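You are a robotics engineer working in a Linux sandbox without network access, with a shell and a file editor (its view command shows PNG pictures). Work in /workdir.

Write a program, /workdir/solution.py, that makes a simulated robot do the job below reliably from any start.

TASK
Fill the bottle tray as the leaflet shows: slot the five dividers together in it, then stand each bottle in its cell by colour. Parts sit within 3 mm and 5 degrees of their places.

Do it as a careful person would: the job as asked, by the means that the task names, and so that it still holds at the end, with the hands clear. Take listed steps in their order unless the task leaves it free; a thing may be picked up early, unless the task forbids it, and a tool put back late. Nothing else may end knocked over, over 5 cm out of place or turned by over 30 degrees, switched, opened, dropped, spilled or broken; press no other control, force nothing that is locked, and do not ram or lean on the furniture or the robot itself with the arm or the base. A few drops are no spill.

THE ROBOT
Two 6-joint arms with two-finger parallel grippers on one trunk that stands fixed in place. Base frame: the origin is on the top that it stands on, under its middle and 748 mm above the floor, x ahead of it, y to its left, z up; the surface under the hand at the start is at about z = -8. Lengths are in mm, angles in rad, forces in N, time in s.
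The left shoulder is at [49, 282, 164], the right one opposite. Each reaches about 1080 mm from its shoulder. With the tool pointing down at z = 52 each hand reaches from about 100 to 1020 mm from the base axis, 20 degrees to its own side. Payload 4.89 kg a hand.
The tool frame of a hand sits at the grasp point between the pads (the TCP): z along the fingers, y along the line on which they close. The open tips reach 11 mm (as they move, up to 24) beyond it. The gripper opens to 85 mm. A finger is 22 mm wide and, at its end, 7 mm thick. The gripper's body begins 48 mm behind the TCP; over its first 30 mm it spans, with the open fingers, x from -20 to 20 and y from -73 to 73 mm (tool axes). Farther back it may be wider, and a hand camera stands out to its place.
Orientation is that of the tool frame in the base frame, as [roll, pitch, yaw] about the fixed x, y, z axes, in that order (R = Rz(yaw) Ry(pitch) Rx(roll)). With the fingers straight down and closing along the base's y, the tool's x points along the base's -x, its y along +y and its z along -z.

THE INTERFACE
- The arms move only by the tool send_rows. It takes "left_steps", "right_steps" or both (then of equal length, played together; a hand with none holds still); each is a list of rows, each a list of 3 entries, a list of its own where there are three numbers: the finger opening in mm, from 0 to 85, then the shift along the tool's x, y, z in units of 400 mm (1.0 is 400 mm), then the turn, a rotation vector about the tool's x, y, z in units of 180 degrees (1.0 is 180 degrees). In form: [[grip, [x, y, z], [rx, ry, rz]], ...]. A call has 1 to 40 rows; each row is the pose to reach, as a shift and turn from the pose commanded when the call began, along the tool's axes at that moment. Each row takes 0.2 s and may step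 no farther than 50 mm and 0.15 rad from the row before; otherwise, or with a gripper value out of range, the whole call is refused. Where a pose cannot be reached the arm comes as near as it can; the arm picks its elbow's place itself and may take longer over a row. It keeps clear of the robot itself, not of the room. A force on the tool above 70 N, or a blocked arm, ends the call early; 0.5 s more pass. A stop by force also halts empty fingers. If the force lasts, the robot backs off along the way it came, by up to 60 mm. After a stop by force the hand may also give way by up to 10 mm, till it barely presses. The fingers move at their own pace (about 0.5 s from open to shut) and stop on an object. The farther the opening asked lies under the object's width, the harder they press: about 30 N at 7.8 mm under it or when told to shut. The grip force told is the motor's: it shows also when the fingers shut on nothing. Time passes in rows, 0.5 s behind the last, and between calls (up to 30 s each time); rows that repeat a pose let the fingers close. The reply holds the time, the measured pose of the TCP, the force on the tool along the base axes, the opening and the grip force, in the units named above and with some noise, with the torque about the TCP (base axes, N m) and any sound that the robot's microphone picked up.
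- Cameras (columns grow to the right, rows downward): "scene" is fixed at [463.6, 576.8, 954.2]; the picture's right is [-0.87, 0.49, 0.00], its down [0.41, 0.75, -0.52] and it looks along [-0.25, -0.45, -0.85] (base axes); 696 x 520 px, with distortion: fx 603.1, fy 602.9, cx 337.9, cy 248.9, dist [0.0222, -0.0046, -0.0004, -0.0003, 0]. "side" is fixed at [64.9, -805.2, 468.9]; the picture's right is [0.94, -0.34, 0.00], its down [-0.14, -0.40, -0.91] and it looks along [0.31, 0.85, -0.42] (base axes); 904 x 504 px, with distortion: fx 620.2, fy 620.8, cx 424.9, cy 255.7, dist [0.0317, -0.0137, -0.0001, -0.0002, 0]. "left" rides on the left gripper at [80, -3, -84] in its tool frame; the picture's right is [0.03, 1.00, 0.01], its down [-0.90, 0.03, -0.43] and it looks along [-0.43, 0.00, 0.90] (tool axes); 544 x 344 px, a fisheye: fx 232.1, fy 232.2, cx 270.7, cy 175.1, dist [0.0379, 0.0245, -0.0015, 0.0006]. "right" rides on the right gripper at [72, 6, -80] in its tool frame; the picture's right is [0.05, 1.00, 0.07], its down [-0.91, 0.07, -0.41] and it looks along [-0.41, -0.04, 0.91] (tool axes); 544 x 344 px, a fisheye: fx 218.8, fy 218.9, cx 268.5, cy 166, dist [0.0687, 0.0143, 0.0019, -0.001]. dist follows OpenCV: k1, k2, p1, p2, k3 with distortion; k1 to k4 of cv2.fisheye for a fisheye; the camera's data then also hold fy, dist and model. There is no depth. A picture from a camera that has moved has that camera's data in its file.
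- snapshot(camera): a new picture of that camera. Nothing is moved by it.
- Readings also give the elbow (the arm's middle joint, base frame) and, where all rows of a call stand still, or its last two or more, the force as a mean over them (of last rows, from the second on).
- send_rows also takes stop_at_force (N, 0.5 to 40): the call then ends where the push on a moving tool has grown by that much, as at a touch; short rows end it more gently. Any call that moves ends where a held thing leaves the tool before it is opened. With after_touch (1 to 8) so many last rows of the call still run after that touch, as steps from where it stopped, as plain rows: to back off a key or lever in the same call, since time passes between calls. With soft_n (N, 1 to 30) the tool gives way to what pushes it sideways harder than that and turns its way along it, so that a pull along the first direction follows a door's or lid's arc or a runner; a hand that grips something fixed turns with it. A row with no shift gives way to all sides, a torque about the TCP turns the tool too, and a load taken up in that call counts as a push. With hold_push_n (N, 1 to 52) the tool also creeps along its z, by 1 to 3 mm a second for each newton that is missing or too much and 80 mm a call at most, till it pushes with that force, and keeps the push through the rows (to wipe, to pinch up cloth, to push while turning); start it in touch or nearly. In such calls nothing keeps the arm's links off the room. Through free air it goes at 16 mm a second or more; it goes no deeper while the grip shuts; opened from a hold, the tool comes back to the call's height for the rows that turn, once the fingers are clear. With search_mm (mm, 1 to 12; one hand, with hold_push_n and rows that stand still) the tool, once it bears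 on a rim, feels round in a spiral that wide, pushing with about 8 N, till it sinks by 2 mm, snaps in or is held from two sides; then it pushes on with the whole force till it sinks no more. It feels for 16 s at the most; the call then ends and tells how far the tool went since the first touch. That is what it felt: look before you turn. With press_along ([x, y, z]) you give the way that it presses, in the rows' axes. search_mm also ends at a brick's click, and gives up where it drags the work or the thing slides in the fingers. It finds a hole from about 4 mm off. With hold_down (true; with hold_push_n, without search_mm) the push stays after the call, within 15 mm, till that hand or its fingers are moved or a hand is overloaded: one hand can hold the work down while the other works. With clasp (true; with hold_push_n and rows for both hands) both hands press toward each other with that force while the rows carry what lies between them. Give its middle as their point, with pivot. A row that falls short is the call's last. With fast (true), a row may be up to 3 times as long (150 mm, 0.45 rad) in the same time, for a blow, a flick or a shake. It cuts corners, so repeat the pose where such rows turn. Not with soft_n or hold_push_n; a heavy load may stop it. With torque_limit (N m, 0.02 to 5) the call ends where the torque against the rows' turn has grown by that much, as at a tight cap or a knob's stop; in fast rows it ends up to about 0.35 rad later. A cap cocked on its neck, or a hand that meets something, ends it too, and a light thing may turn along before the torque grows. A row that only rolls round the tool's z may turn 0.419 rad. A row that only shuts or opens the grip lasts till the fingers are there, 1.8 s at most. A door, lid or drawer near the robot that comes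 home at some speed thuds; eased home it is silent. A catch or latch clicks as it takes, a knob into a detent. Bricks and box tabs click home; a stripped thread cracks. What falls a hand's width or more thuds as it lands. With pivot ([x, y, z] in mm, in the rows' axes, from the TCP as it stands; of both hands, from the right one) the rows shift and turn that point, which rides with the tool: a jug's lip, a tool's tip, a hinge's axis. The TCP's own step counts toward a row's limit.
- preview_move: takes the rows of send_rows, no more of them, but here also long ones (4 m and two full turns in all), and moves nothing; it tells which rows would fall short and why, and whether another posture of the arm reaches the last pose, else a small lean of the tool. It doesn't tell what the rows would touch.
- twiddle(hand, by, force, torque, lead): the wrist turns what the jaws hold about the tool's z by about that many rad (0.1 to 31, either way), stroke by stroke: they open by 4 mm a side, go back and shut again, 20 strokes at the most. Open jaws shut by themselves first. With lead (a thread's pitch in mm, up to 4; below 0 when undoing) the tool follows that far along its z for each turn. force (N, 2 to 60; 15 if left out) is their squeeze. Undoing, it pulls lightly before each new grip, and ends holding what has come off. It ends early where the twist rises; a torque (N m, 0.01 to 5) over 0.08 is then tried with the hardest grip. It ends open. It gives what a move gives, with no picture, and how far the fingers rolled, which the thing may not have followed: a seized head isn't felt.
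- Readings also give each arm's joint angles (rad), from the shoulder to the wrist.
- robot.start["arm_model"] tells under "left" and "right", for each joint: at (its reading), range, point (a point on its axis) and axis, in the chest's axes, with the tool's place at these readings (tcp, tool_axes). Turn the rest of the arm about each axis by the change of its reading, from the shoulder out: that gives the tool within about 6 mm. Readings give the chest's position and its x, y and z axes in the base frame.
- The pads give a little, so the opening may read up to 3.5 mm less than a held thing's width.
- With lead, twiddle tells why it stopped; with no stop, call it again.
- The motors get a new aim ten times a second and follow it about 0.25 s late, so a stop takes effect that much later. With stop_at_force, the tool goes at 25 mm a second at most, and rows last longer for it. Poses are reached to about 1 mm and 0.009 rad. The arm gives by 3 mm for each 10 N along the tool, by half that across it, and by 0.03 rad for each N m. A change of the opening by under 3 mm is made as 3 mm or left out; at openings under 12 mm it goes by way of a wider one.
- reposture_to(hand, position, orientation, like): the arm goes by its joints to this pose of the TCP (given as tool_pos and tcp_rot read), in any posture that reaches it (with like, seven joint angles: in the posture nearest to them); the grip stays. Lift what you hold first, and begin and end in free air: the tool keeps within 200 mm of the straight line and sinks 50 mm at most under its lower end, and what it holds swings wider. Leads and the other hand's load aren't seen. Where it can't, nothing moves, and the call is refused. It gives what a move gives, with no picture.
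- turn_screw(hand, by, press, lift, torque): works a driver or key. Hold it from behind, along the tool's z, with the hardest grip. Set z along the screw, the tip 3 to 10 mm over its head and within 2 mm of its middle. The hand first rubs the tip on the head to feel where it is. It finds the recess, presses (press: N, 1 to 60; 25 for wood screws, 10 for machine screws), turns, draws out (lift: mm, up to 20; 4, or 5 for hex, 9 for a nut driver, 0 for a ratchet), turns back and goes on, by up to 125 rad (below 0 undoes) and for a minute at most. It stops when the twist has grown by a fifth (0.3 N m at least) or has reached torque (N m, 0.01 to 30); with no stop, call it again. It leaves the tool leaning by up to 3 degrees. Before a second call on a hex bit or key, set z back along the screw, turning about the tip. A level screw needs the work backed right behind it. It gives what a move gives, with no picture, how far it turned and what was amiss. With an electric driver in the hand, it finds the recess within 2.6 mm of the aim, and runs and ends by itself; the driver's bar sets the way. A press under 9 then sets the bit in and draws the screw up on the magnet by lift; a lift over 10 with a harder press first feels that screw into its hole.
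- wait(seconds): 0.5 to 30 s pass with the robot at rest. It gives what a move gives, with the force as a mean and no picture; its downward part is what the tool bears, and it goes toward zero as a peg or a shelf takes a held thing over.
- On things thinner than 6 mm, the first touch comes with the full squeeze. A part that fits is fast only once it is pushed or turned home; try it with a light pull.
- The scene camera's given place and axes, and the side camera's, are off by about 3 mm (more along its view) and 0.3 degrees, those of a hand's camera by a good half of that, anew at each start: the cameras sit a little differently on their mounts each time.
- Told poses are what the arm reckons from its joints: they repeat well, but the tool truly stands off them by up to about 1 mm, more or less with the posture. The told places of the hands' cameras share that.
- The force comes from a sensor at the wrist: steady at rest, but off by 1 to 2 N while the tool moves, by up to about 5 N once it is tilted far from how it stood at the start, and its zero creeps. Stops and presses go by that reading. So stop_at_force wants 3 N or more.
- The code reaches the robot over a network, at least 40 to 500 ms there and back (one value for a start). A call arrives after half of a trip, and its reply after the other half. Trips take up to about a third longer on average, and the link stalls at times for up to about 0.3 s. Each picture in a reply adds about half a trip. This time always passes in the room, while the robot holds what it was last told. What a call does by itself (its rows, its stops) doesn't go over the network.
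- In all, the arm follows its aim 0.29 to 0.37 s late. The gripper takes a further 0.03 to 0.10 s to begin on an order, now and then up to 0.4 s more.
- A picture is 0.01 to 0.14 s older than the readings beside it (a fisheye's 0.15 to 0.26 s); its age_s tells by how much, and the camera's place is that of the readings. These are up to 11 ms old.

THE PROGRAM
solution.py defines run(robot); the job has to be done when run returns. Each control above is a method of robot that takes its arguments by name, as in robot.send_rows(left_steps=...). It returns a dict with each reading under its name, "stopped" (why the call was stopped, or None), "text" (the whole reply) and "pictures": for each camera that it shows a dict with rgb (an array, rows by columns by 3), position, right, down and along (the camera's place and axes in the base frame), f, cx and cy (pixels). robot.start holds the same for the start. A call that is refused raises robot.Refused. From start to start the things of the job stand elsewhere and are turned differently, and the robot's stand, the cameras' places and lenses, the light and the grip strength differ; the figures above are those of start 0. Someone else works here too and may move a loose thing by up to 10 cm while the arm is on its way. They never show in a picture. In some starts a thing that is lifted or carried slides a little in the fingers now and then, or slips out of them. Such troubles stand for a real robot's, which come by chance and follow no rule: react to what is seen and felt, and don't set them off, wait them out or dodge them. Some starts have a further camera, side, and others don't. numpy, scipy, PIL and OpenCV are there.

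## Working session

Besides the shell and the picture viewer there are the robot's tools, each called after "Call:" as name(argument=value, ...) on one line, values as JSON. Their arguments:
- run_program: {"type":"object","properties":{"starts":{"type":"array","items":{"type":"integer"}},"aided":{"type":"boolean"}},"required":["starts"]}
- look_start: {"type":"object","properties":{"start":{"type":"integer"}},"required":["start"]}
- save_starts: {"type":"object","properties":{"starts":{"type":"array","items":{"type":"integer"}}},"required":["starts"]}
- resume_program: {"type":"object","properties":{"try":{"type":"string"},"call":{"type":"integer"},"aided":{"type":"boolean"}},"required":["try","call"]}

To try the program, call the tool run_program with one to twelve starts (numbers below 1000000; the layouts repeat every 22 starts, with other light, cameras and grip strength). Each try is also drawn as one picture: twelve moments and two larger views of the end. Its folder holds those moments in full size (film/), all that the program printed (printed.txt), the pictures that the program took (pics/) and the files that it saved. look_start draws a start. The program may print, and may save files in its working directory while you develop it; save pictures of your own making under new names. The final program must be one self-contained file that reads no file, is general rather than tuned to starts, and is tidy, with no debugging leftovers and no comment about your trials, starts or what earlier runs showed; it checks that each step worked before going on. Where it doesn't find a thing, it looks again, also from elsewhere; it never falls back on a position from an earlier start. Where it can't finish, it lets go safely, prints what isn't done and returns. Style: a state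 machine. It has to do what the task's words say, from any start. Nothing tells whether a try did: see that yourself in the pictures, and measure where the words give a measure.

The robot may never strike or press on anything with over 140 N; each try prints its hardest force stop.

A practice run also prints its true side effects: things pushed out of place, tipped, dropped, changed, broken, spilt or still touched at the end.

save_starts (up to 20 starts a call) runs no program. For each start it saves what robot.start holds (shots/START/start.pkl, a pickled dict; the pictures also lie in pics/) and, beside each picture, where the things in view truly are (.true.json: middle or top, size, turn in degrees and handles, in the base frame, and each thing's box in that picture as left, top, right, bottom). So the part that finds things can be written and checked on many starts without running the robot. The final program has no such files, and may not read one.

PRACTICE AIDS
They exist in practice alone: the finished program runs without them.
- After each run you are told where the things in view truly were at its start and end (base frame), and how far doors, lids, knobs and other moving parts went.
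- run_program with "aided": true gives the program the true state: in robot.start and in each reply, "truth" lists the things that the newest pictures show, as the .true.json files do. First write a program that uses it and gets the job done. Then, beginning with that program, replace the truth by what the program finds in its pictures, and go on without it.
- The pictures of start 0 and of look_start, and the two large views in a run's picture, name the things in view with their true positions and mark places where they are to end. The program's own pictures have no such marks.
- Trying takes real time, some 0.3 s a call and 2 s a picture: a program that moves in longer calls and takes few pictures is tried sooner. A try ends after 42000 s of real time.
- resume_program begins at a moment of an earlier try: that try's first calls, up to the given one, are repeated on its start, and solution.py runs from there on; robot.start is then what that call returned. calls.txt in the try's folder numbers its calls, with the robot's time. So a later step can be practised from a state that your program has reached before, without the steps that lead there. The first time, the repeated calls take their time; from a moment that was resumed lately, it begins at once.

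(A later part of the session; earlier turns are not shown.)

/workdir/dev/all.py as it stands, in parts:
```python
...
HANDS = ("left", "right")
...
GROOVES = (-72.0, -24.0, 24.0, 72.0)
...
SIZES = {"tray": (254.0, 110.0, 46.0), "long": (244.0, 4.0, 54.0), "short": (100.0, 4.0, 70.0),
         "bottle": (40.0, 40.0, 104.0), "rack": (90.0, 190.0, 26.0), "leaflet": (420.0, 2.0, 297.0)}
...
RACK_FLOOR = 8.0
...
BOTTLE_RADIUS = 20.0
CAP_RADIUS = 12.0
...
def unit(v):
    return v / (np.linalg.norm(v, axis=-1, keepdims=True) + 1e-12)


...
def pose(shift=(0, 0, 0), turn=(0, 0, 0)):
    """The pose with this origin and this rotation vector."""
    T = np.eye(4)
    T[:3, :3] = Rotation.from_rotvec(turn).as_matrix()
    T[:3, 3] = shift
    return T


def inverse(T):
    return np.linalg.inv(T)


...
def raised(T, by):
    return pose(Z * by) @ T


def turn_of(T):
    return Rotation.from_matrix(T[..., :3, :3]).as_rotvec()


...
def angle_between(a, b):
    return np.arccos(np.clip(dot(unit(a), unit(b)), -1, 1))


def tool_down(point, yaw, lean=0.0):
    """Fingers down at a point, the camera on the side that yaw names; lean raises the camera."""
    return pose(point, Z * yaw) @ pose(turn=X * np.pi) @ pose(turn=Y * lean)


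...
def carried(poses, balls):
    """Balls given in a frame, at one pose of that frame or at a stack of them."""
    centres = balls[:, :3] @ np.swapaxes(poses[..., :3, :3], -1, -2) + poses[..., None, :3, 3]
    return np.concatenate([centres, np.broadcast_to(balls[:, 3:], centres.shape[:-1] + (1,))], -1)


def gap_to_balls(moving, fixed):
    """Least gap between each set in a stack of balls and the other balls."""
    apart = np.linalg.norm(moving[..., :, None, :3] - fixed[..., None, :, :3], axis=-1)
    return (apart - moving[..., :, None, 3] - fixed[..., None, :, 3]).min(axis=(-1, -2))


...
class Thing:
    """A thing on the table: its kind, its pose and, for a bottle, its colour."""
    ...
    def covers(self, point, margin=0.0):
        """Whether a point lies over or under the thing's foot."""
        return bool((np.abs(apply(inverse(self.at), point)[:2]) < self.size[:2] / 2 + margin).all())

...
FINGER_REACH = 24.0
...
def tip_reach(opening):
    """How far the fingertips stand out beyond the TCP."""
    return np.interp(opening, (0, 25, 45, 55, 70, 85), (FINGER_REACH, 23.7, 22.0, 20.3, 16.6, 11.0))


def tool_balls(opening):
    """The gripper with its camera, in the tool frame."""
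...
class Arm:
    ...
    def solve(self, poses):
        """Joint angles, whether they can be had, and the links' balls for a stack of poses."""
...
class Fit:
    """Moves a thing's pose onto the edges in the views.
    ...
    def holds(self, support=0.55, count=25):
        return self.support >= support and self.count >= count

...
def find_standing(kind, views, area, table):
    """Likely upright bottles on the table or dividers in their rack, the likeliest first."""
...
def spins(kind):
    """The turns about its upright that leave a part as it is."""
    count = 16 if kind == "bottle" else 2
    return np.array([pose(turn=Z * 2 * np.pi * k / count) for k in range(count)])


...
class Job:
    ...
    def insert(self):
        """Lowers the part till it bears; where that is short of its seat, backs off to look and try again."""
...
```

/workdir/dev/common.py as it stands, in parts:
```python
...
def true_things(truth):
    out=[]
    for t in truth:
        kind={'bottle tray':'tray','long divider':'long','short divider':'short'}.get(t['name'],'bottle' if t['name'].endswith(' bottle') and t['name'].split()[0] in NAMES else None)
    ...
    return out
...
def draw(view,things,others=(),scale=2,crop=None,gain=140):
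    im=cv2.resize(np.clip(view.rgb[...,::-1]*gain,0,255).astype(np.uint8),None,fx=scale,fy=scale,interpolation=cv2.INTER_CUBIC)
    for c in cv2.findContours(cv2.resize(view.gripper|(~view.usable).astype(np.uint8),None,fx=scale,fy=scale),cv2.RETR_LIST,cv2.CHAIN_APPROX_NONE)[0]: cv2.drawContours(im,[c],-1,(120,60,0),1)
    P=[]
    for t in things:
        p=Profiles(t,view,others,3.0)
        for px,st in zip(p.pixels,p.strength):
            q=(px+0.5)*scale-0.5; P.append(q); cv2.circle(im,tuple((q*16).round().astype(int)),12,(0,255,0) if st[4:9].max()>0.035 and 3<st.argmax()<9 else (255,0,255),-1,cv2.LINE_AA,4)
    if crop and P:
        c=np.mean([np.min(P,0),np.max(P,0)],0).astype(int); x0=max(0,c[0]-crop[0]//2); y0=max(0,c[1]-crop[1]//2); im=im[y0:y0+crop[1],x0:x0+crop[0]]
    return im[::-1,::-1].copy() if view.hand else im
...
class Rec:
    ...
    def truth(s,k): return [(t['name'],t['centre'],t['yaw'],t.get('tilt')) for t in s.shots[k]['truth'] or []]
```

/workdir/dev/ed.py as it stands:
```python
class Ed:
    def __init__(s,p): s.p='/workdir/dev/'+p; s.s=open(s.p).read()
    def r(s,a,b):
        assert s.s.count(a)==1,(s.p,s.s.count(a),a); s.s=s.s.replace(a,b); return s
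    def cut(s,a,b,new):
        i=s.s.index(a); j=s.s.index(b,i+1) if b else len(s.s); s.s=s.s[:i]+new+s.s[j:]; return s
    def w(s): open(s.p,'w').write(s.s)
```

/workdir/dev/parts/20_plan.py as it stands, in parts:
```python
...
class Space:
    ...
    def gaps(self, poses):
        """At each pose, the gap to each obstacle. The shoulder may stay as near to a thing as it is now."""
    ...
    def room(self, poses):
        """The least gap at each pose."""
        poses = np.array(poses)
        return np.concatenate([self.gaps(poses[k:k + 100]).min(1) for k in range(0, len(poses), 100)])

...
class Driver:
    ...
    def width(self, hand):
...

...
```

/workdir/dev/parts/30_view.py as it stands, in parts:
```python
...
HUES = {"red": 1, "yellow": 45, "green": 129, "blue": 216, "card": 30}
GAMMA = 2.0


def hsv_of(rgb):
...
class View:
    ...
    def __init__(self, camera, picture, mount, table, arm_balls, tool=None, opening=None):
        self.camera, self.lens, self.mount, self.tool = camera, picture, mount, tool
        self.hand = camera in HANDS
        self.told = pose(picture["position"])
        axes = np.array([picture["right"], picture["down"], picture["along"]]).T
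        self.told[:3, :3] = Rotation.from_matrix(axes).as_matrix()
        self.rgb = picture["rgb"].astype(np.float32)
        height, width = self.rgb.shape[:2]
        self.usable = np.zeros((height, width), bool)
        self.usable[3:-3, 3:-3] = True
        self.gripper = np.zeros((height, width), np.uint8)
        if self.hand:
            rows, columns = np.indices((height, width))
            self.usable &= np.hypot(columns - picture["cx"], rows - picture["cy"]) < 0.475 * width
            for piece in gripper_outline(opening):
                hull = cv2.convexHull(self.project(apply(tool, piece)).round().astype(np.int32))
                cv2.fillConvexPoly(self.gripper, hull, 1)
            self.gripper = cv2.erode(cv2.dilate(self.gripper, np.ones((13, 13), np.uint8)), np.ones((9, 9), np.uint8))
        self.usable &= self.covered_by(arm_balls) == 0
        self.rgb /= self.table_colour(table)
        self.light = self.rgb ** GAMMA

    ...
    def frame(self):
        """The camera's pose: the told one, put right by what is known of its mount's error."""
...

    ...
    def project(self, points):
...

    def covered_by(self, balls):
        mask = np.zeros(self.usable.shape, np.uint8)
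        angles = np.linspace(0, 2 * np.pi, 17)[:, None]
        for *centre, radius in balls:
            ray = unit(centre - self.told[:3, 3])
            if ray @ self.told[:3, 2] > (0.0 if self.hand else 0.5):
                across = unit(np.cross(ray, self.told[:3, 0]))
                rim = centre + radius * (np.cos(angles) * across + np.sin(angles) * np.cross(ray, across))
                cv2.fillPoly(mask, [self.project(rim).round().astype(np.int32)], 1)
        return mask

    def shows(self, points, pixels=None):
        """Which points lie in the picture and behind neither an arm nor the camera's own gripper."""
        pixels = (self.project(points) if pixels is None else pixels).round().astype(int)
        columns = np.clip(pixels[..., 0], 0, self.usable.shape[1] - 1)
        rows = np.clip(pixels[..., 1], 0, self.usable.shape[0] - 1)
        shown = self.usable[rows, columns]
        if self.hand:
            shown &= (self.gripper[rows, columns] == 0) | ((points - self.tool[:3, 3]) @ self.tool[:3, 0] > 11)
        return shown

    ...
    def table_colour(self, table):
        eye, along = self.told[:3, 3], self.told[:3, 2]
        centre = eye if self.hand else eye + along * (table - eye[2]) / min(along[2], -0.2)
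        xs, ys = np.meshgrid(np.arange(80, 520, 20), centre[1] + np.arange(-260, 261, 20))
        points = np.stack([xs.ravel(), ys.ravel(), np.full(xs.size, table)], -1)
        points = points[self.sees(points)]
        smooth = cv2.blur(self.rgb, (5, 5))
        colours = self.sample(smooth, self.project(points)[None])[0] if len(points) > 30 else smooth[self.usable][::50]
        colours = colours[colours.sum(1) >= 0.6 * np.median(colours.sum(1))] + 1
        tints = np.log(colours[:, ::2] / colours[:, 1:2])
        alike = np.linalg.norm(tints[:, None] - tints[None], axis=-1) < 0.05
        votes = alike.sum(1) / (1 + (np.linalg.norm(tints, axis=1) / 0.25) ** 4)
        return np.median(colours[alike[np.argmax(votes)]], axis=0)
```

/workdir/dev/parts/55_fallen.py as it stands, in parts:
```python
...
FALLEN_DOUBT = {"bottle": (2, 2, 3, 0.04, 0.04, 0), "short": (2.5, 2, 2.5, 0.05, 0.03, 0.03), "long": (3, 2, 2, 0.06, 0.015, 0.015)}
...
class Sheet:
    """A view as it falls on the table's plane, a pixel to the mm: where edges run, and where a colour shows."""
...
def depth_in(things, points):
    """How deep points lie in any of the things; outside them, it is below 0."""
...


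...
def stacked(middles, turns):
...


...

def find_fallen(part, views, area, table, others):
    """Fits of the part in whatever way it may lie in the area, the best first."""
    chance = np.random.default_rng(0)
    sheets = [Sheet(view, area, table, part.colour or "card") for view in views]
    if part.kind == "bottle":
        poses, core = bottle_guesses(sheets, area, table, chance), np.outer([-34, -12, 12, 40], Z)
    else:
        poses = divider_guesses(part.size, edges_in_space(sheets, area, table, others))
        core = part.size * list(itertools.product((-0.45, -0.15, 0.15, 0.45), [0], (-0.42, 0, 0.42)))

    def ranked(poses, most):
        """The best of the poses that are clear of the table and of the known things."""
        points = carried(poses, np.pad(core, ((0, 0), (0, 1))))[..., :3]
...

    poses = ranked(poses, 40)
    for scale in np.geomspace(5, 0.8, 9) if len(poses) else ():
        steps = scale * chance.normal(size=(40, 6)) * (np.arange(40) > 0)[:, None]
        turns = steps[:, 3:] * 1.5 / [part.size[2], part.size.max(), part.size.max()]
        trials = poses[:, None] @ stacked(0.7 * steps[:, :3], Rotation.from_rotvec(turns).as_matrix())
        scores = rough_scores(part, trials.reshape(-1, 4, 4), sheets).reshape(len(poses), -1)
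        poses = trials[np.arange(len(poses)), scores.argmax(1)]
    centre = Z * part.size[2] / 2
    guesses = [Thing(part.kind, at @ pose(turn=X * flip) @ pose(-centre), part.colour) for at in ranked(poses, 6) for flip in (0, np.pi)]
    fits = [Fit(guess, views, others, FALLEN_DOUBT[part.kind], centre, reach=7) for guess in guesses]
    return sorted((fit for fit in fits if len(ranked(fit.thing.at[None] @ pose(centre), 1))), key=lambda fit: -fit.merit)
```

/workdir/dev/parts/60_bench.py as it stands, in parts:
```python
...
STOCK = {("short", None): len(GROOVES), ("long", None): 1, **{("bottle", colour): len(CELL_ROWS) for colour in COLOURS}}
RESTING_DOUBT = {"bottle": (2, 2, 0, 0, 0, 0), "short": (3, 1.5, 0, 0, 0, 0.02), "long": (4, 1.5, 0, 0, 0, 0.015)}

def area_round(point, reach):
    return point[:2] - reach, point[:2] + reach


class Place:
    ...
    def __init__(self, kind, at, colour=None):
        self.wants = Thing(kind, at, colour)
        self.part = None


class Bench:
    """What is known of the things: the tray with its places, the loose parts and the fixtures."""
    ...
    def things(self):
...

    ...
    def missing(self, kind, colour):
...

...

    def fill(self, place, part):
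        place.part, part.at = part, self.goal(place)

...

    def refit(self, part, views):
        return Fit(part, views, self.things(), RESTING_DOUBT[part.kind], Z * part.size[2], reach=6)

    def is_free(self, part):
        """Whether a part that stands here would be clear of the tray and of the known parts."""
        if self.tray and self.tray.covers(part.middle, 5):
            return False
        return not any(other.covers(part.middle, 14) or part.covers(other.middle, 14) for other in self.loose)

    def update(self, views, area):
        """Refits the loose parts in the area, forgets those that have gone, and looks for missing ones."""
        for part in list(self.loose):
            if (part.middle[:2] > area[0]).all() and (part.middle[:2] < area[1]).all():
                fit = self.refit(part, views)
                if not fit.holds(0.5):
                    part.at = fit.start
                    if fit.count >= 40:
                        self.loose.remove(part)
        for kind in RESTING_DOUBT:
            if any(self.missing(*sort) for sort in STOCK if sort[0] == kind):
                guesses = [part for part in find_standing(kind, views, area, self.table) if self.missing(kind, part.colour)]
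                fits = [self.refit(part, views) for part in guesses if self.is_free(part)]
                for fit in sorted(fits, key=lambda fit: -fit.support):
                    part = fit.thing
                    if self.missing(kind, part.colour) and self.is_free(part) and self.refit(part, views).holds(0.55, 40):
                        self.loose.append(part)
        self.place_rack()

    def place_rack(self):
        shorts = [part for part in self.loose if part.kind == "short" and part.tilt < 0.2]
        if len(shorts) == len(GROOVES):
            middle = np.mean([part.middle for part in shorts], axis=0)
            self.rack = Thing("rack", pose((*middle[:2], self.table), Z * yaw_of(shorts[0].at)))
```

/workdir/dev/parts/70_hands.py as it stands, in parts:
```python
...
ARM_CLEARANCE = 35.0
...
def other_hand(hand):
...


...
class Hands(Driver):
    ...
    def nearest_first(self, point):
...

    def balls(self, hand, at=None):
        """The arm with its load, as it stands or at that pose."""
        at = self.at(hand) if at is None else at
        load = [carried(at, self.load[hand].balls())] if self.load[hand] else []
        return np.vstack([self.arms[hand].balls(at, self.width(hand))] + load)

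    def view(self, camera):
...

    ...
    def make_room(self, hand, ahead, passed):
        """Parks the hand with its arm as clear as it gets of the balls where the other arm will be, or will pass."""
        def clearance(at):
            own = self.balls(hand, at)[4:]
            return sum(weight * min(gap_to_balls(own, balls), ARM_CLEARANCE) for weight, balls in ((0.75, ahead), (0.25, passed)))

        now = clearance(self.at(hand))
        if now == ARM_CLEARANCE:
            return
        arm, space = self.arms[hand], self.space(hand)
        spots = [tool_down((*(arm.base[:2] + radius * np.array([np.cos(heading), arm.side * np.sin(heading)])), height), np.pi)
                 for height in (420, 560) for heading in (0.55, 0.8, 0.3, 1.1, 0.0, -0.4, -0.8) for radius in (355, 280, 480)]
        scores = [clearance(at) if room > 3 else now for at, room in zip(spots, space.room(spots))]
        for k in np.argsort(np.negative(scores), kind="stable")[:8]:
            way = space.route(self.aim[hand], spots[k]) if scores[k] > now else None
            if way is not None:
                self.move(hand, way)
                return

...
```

```bash
cd /workdir/dev; cp -r parts parts_v1; cat > parts/75_grips.py <<'E'


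# ---------------------------------------------------------------------------- choosing a grip

PAD = 11.0
APPROACH, LOOK_RISE = 32.0, 23.0
LIFT = {"long": 85.0, "short": 85.0, "bottle": 25.0}
ARRIVAL = {"long": 85.0, "short": 90.0, "bottle": 128.0}
ENTRY = {"long": 62.0, "short": 66.0, "bottle": 80.0}
HANDOVER_COST = 45.0
DRAG = 45.0
MEETINGS = np.array([
    tool_down((x, y, z), yaw, lean) @ pose(turn=X * roll) for x, y, z, yaw, lean, roll in
    itertools.product((340, 420, 260), (0, 90, -90), (250, 330), (0, 0.5, -0.5), (0, 0.4, -0.4), (0, 0.35, -0.35))])


class Grip:
    """How a hand holds a part.

    frame lies between the pads and has the tool's axes; it is given in the part's frame. The openings
    are those to take and to leave the part with, and give is how much shallower the fingers may hold it.
    """

    def __init__(self, frame, width, openings, give, cost):
        self.point, self.width, self.openings, self.give, self.cost = frame[:3, 3], width, openings, give, cost
        self.tool = frame @ pose(Z * (PAD - tip_reach(width)))


def face_grip(kind, x, z, lean, cost):
    _, thickness, height = SIZES[kind]
    return Grip(tool_down((x, 0, z), 0, lean), thickness, (16.0, 14.0), min(z, height - z) + 1, cost)


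def placing_grips(kind):
    """Grips that leave the part's lower end free to go into the tray, the handiest first."""
    top, leans = SIZES[kind][2], (0, 0.3, -0.3, 0.55, -0.55, 0.8, -0.8)
    if kind == "bottle":
        return [Grip(tool_down(Z * (top - 8), 0, lean), 2 * CAP_RADIUS, (48.0, 34.0), 4, 20 * abs(lean))
                for lean in leans + (1.05, -1.05, 1.3, -1.3)]
    spots, inset = ((20, -20, 32, -32), 12) if kind == "short" else ((0, 48, -48), 8)
    grips = [face_grip(kind, x, top - inset, lean, 20 * abs(lean) + 7 * k) for k, x in enumerate(spots) for lean in leans]
    return sorted(grips, key=lambda grip: grip.cost)


def holding_grips(kind):
    """Grips that serve to hold the part out to the other hand: round a bottle's body, on a divider's faces or edges."""
    length, _, height = SIZES[kind]
    leans = np.linspace(-np.pi, np.pi, 16, endpoint=False)
    if kind == "bottle":
        grips = [Grip(tool_down(Z * z, 0, lean), 2 * BOTTLE_RADIUS, (60.0, 56.0), 4, 6 * abs(np.cos(lean)) + k)
                 for k, z in enumerate((42, 20)) for lean in leans]
    else:
        corners = itertools.product((length / 2 - 14, 14 - length / 2), (12, height - 12))
        grips = [face_grip(kind, x, z, lean, 0) for x, z in corners for lean in leans]
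        spots = (28, -28, 0) if kind == "short" else (48, -48, 0, 96, -96)
        grips += [Grip(pose((x, 0, height / 2), X * side * np.pi / 2) @ pose(turn=Y * lean), height, (height + 15, height + 15),
                       PAD, 4 + k + 25 * abs(lean)) for k, x in enumerate(spots) for side in (-1, 1) for lean in (0, 0.35, -0.35)]

    def clear_of_palm(grip):
        balls = tool_balls(grip.width)
        palm = carried(grip.tool, balls[balls[:, 2] < -65])
        return (depth_in([Thing(kind, np.eye(4))], palm[:, :3]) + palm[:, 3]).max() < -12

    return list(filter(clear_of_palm, grips))


def spins(kind):
    """The turns about its upright that leave a part as it is."""
    count = 16 if kind == "bottle" else 2
    return np.array([pose(turn=Z * 2 * np.pi * k / count) for k in range(count)])


def backed(at, by):
    """Tool poses drawn back in the plane of the pads: upward where that is upright, else along the fingers."""
    closing, pointing, back = at[..., :3, 1], at[..., :3, 2], at.copy()
    back[..., :3, 3] += by * unit(Z - closing * closing[..., 2:] - 2 * np.abs(closing[..., 2:]) * pointing)
    return back


def lookout(pick):
    """From where a hand looks at the part before it takes it."""
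    return raised(backed(pick, APPROACH), LOOK_RISE)


def tightness(room):
    """The cost of having so little room; it is infinite where there is none."""
    return np.where(room > -2, 0.6 * np.maximum(10 - room, 0) + 30 * (room < 0.5), np.inf)


class Move:
    """One hand's plan to take a part, maybe from a giver's move, and to put it in its place or else to hand it on.

    spin turns the grip round the part where it is taken, and end_spin where it is put; end_spin is None to hand it on.
    """

    def __init__(self, hand, part, place, grip, spin, end_spin, cost):
        self.hand, self.part, self.place, self.grip = hand, part, place, grip
        self.spin, self.end_spin, self.cost = spin, end_spin, cost
        self.giver, self.tries, self.watched, self.entry = None, 0, False, ENTRY[part.kind]

    @property
    def pick(self):
        return self.part.at @ self.spin @ self.grip.tool

    @property
    def engaged(self):
        """Whether the part has to stay in its place while it is put right: a short divider would draw the long one out."""
        return self.entry < ENTRY[self.part.kind]


class Planner:
    """Chooses how to bring one part to one place; failures are the hands and poses at which taking has gone wrong."""

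    def __init__(self, hands, part, place, failures):
        self.hands, self.part, self.place, self.failures = hands, part, place, failures
        self.bench, self.spins = hands.bench, spins(part.kind)

    def shunning(self, hand, picks):
        costs = np.zeros(len(picks))
        for at in (at for failed_hand, at in self.failures if failed_hand == hand):
            apart = inverse(at) @ picks
            costs += (np.linalg.norm(apart[:, :3, 3], axis=1) < 45) * (6 + 14 * (np.linalg.norm(turn_of(apart), axis=1) < 0.6))
        return costs

    def pick_costs(self, hand, grip):
        """For each spin, the cost of taking the part where it is."""
        picks = self.part.at @ self.spins @ grip.tool
        space = self.hands.space(hand, True, grip.openings[0], self.part)
        way = [backed(picks, grip.give), backed(picks, APPROACH), raised(picks, LIFT[self.part.kind] + 30)]
        room = np.min([space.room(poses) for poses in way] + [self.hands.space(hand, True, 85.0, self.part).room(lookout(picks))], axis=0)
        return tightness(room) + np.minimum(tightness(space.room(picks)), 15) / 2 + self.shunning(hand, picks)

    def put_costs(self, hand, grip):
        """For each spin, the cost of putting the part in its place."""
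        puts = self.bench.goal(self.place) @ self.spins @ grip.tool
        space = self.hands.space(hand, True, grip.openings[1], self.part)
        return tightness(np.min([space.room(raised(puts, share * ARRIVAL[self.part.kind])) for share in (0, 0.5, 1)], axis=0))

    def ways_to_put(self, hand):
        """The grips with which the hand can put the part in its place: cost, grip and best spin."""
        costs = ((grip, self.put_costs(hand, grip)) for grip in placing_grips(self.part.kind))
        return [(grip.cost + cost.min(), grip, self.spins[cost.argmin()]) for grip, cost in costs if cost.min() < np.inf]

    def direct_move(self):
        """The handiest move by which one hand brings the part to the place, or None."""
        part, goal, best = self.part, self.bench.goal(self.place), None
        engaged = self.bench.sits_in(part, self.place)
        for grip, (rank, hand) in itertools.product(placing_grips(part.kind), enumerate(self.hands.nearest_first(part.middle))):
            if best and best.cost < grip.cost + 14 * rank + 3:
                continue
            rolls = [self.hands.arms[hand].solve(at @ self.spins @ grip.tool)[0][:, 5] for at in (part.at, goal)]
            total = grip.cost + 14 * rank + np.add.outer(self.pick_costs(hand, grip), self.put_costs(hand, grip))
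            total += (40 if engaged else 0.4) * np.abs(np.subtract.outer(*rolls)) + 0.2 * np.add.outer(*np.abs(rolls))
            first, last = np.unravel_index(total.argmin(), total.shape)
            if total.min() < (best.cost if best else np.inf):
                best = Move(hand, part, self.place, grip, self.spins[first], self.spins[last], total.min())
        if best and engaged:
            best.entry = max(part.at[2, 3] - goal[2, 3], 0) + 2
        return best

    def first_move(self):
        """The handiest move that brings the part to the place, or on its way there; or None."""
        best = self.direct_move()
        if best and (best.engaged or best.cost < HANDOVER_COST + 5):
            return best
        placers = [hand for hand in HANDS if self.ways_to_put(hand)]
        for hand, grip in itertools.product(HANDS if placers else (), holding_grips(self.part.kind) + placing_grips(self.part.kind)):
            total = grip.cost + HANDOVER_COST * (1 if other_hand(hand) in placers else 1.6) + self.pick_costs(hand, grip)
            if total.min() < (best.cost if best else np.inf):
                best = Move(hand, self.part, self.place, grip, self.spins[total.argmin()], None, total.min())
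        return best

    def handover(self, held):
        """The pose at which the move that holds the part offers it, and the other hand's move; or None."""
        taker, load = other_hand(held.hand), self.hands.load[held.hand]
        ways = self.ways_to_put(taker) + [(2 * HANDOVER_COST + grip.cost, grip, None) for grip in holding_grips(load.kind)]
        fingers = np.vstack([tool_balls(held.grip.width), tool_balls(held.grip.openings[1])])
        for (cost, grip, end_spin), spin in itertools.product(sorted(ways, key=lambda way: way[0]), self.spins):
            taken = load.at @ spin @ grip.tool
            if 0.9 < angle_between(taken[:3, 2], Z) < 2.4 and gap_to_balls(carried(taken, tool_balls(grip.openings[0])), fingers) > 14:
                offer = self.meeting(held.hand, taken, grip)
                if offer is not None:
                    move = Move(taker, self.part, self.place, grip, spin, end_spin, cost)
                    move.giver = held
                    return offer, move
        return None

    def meeting(self, giver, taken, grip):
        """A pose for the giver at which both tools point down and toward each other; taken is the taker's pose in its frame."""
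        hands, taker = self.hands, other_hand(giver)
        down, across = unit(Z + taken[:3, 2]), unit(Z - taken[:3, 2]) * hands.arms[taker].side
        between = stacked([hands.load[giver].middle], np.stack([np.cross(across, down), across, down], -1))
        offers = raised(MEETINGS, self.bench.table) @ inverse(between)
        offers = offers[hands.space(giver, True).room(offers) > 12]
        for way in (lambda at: at, lookout):
            offers = offers[hands.space(taker, True, 85.0).room(way(offers @ taken)) > 12]
        for offer in offers[self.shunning(taker, offers @ taken) == 0][:40]:
            pick, giving = offer @ taken, hands.arms[giver].balls(offer, hands.width(giver))
            way = [(pick, grip.openings[0]), (backed(pick, APPROACH), grip.openings[0]), (lookout(pick), 85.0)]
            if min(gap_to_balls(hands.arms[taker].balls(*step), giving) for step in way) > 12:
                return offer
        return None

    def drag(self):
        """A hand, its pose with the shut fingertips on the part, and a shift toward free room; or None."""
        part, hands = self.part, self.hands
        others = [thing for thing in self.bench.things() if thing is not part]
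        shifts = DRAG * spins("bottle")[:, :3, 0]
        ways = part.balls()[:, :3] + np.linspace(0.25, 1, 4)[:, None, None, None] * shifts[:, None]
        freedom = np.minimum(-depth_in(others, ways), 60).mean(axis=(0, 2)) - 0.1 * np.abs(ways[..., 0] - 320).mean(axis=(0, 2))
        slope = (Z - part.at[:3, 1] * part.at[2, 1]) * (part.kind != "bottle")
        for shift, hand, up in itertools.product(shifts[np.argsort(-freedom)[:6]], hands.nearest_first(part.middle), (25, 0)):
            point = part.middle + Z * part.size[1] / 2 + up * slope
            poses = np.array([tool_down(point, yaw, lean) @ pose(-Z * FINGER_REACH) for lean in (0, 0.5, -0.5) for yaw in np.arange(8) * np.pi / 4])
            space = hands.space(hand, True, 0.0, part)
            free = np.min([space.room(pose(by) @ poses) for by in (0 * Z, shift, 70 * Z)], axis=0) > 0
            if free.any():
                return hand, poses[free.argmax()], shift
        return None
E
python - <<'E'
from ed import Ed
Ed('parts/20_plan.py').r('''        return np.concatenate([self.gaps(poses[k:k + 100]).min(1) for k in range(0, len(poses), 100)])''','''        return np.concatenate([[]] + [self.gaps(poses[k:k + 100]).min(1) for k in range(0, len(poses), 100)])''').w()
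e=Ed('parts/30_view.py')
e.r('''        self.usable = np.zeros((height, width), bool)
        self.usable[3:-3, 3:-3] = True
''','''        self.sight = np.pad(self.distances_to(arm_balls)[3:-3, 3:-3], 3)
''').r('''self.usable &= np.hypot(''','''self.sight *= np.hypot(''').r('''        self.usable &= self.covered_by(arm_balls) == 0
''','')
e.cut('    def covered_by','    def shows','''    def distances_to(self, balls):
        """For each pixel, how far the camera sees till it meets one of the balls."""
        distances = np.full(self.rgb.shape[:2], FREE_SIGHT, np.float32)
        angles, eye = np.linspace(0, 2 * np.pi, 17)[:, None], self.told[:3, 3]
        for *centre, radius in sorted(balls, key=lambda ball: -np.linalg.norm(ball[:3] - eye)):
            ray = unit(centre - eye)
            if ray @ self.told[:3, 2] > (0.0 if self.hand else 0.5):
                across = unit(np.cross(ray, self.told[:3, 0]))
                rim = centre + radius * (np.cos(angles) * across + np.sin(angles) * np.cross(ray, across))
                cv2.fillPoly(distances, [self.project(rim).round().astype(np.int32)], float(ray @ (centre - eye) - radius / 2))
        return distances

''')
e.r('self.usable.shape[1]','self.sight.shape[1]').r('self.usable.shape[0]','self.sight.shape[0]').r('shown = self.usable[rows, columns]','shown = np.linalg.norm(points - self.told[:3, 3], axis=-1) < self.sight[rows, columns]').r('smooth[self.usable]','smooth[self.sight == FREE_SIGHT]').r('GAMMA = 2.0\n','GAMMA = 2.0\nFREE_SIGHT = 9000.0\n').w()
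Ed('common.py').r('(~view.usable)','(view.sight<9000)').w()

e=Ed('parts/55_fallen.py')
e.r('''    sheets = [Sheet(view, area, table, part.colour or "card") for view in views]
''','''    views = clearest(views, area, table)
    sheets = [Sheet(view, area, table, part.colour or "card") for view in views]
    centre = Z * part.size[2] / 2
''')
e.cut('''    centre = Z * part.size[2] / 2
    guesses = [Thing''',None,'''    pivots = [centre] + [Z * 36] * (part.kind == "bottle")
    turns = [np.eye(4)] + [pose(pivot, X * np.pi) @ pose(-pivot) for pivot in pivots]
    guesses = [Thing(part.kind, at @ pose(-centre) @ turn, part.colour) for at in ranked(poses, 6) for turn in turns]
    guesses += [guess for guess in find_standing(part.kind, views, area, table)
                if guess.colour == part.colour and len(ranked(guess.at[None] @ pose(centre), 1))][:3]
    fits = [Fit(guess, views, others, FALLEN_DOUBT[part.kind], centre, reach=7) for guess in guesses]
    return sorted((fit for fit in fits if len(ranked(fit.thing.at[None] @ pose(centre), 1))), key=lambda fit: -fit.merit)
''')
e.r('''def find_fallen(''','''def clearest(views, area, table):
    """The five views that show the area in most detail."""
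    points = np.array([(x, y, table) for x, y in itertools.product(*np.linspace(*area, 6).T)])
    detail = lambda view: np.mean(view.shows(points) * view.lens["f"] / np.linalg.norm(points - view.frame[:3, 3], axis=1))
    return sorted(views, key=lambda view: -detail(view) * (1 if view.hand else 0.7))[:5]


def find_fallen(''').w()

e=Ed('parts/60_bench.py')
e.r('''

def area_round(''','''TILTED_DOUBT = {"bottle": (0.7, 3, 2, 0.04, 0.01, 0), "short": (1.5, 1, 1.5, 0.015, 0.02, 0.015), "long": (2, 1, 1.5, 0.015, 0.01, 0.01)}


def area_round(''')
e.r('''        self.part = None


class Bench''','''        self.part, self.retakes = None, 0


class Bench''')
e.r('''    def fill(self''','''    def rests(self, part):
        """Whether a loose part stands as it was set out: a bottle on the table, a divider in the rack."""
        foot = self.table + RACK_FLOOR * (part.kind != "bottle")
        return part.tilt < 0.06 and abs(part.at[2, 3] - foot) < 4 and not self.tray.covers(part.middle)

    def sits_in(self, part, place):
        """Whether a part has entered a place, even if it is not yet right in it."""
        off = inverse(self.goal(place)) @ part.at
        square = part.kind == "bottle" or abs(off[1, 0]) < 0.1
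        return square and part.tilt < 0.25 and np.hypot(*off[:2, 3]) < 6 and off[2, 3] < 40

    def due(self):
        """The parts for the leaflet's first open step, each with its possible places; fallen ones go first, then the back row."""
        steps = [[place for place in step if not place.part] for step in (self.places[:1], self.places[1:5], self.places[5:])]
        choices = []
        for part in self.loose:
            places = [place for place in next(filter(None, steps), []) if place.wants.name == part.name]
            if places:
                choices.append((part, [place for place in places if self.sits_in(part, place)] or places))
        return sorted(choices, key=lambda choice: (self.rests(choice[0]), self.places.index(choice[1][0]) // 5))

    def fill(self''')
e.cut('    def refit(','    def is_free','''    def refit(self, part, views):
        if part.tilt < 0.06:
            return Fit(part, views, self.things(), RESTING_DOUBT[part.kind], Z * part.size[2], reach=6)
        return Fit(part, views, self.things(), TILTED_DOUBT[part.kind], Z * part.size[2] / 2, reach=6)

''')
e.r('''    def update(self, views, area):
        """Refits the loose parts in the area, forgets those that have gone, and looks for missing ones."""''','''    def update(self, views, area, sureness=0.8):
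        """Refits the loose parts in the area, forgets those that have gone, and looks whether missing ones stand there."""''')
e.r('holds(0.55, 40):','holds(sureness, 40):')
e.r('''    def place_rack(self):
        shorts = [part for part in self.loose if part.kind == "short" and part.tilt < 0.2]
        if len(shorts) == len(GROOVES):''','''    def sightings(self, views, area):
        """For each sort of part that is missing, its best fit in the area, however it may lie."""
        lost = [Thing(kind, np.eye(4), colour) for kind, colour in STOCK if self.missing(kind, colour)]
        return [fit for part in lost for fit in find_fallen(part, views, area, self.table, self.things())[:1]]

    def adopt(self, part):
        """Takes a part as found; a bottle's frame is turned so that its y is level."""
        if part.kind == "bottle":
            part.at = part.at @ pose(turn=Z * np.arctan2(part.at[2, 1], part.at[2, 0]))
        self.loose.append(part)

    def place_rack(self):
        shorts = [part for part in self.loose if part.kind == "short" and self.rests(part)]
        if len(shorts) == len(GROOVES) and np.ptp([part.middle @ shorts[0].at[:3, :2] for part in shorts], axis=0).sum() < 120:''')
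e.w()

e=Ed('parts/70_hands.py')
e.r('''    def balls(self, hand, at=None):''','''    def holds(self, hand):
        return bool(self.load[hand]) and self.width(hand) > 1.8

    def balls(self, hand, at=None):''')
e.r('if now == ARM_CLEARANCE:','if now == ARM_CLEARANCE or self.load[hand]:').w()
E
python - <<'E'
import sys; sys.path.insert(0,'/workdir/dev')
from common import *
import tr
for s in range(19):
    T=true_things(tr.truth(s)); S=[t for t in T if t.kind=='short']; L=[t for t in T if t.kind=='long'][0]
    print(s,sorted(round((t.middle-L.middle)@L.at[:3,1]) for t in S),[round((t.middle-L.middle)@L.at[:3,0]) for t in S],end=' | ')
E
```

```text
0 [-72, -36, 36, 72] [5, 5, 7, 7] | 1 [-72, -35, 37, 72] [1, 1, 0, -1] | 2 [-72, -36, 36, 72] [22, 22, 21, 21] | 3 [-72, -36, 36, 72] [0, 0, 0, 0] | 4 [-72, -36, 36, 71] [0, 1, 1, 0] | 5 [-72, -36, 36, 72] [8, 8, 6, 6] | 6 [-72, -37, 36, 72] [0, 0, -1, 0] | 7 [-72, -36, 37, 72] [0, -1, 0, -1] | 8 [-71, -36, 36, 72] [0, 0, 0, 0] | 9 [-72, -36, 36, 72] [-1, 0, -1, 0] | 10 [-72, -36, 36, 72] [0, 0, -1, -1] | 11 [-72, -36, 36, 71] [1, 1, 1, 0] | 12 [-72, -36, 36, 72] [1, 0, 0, -1] | 13 [-72, -36, 36, 72] [1, 1, 0, 0] | 14 [-73, -36, 35, 72] [0, -1, 0, 0] | 15 [-72, -36, 36, 72] [0, 0, 1, 0] | 16 [-72, -35, 36, 73] [0, 0, 0, 0] | 17 [-72, -36, 36, 73] [-3, -4, -4, -3] | 18 [-72, -37, 35, 71] [0, 0, 0, 0] | 
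```

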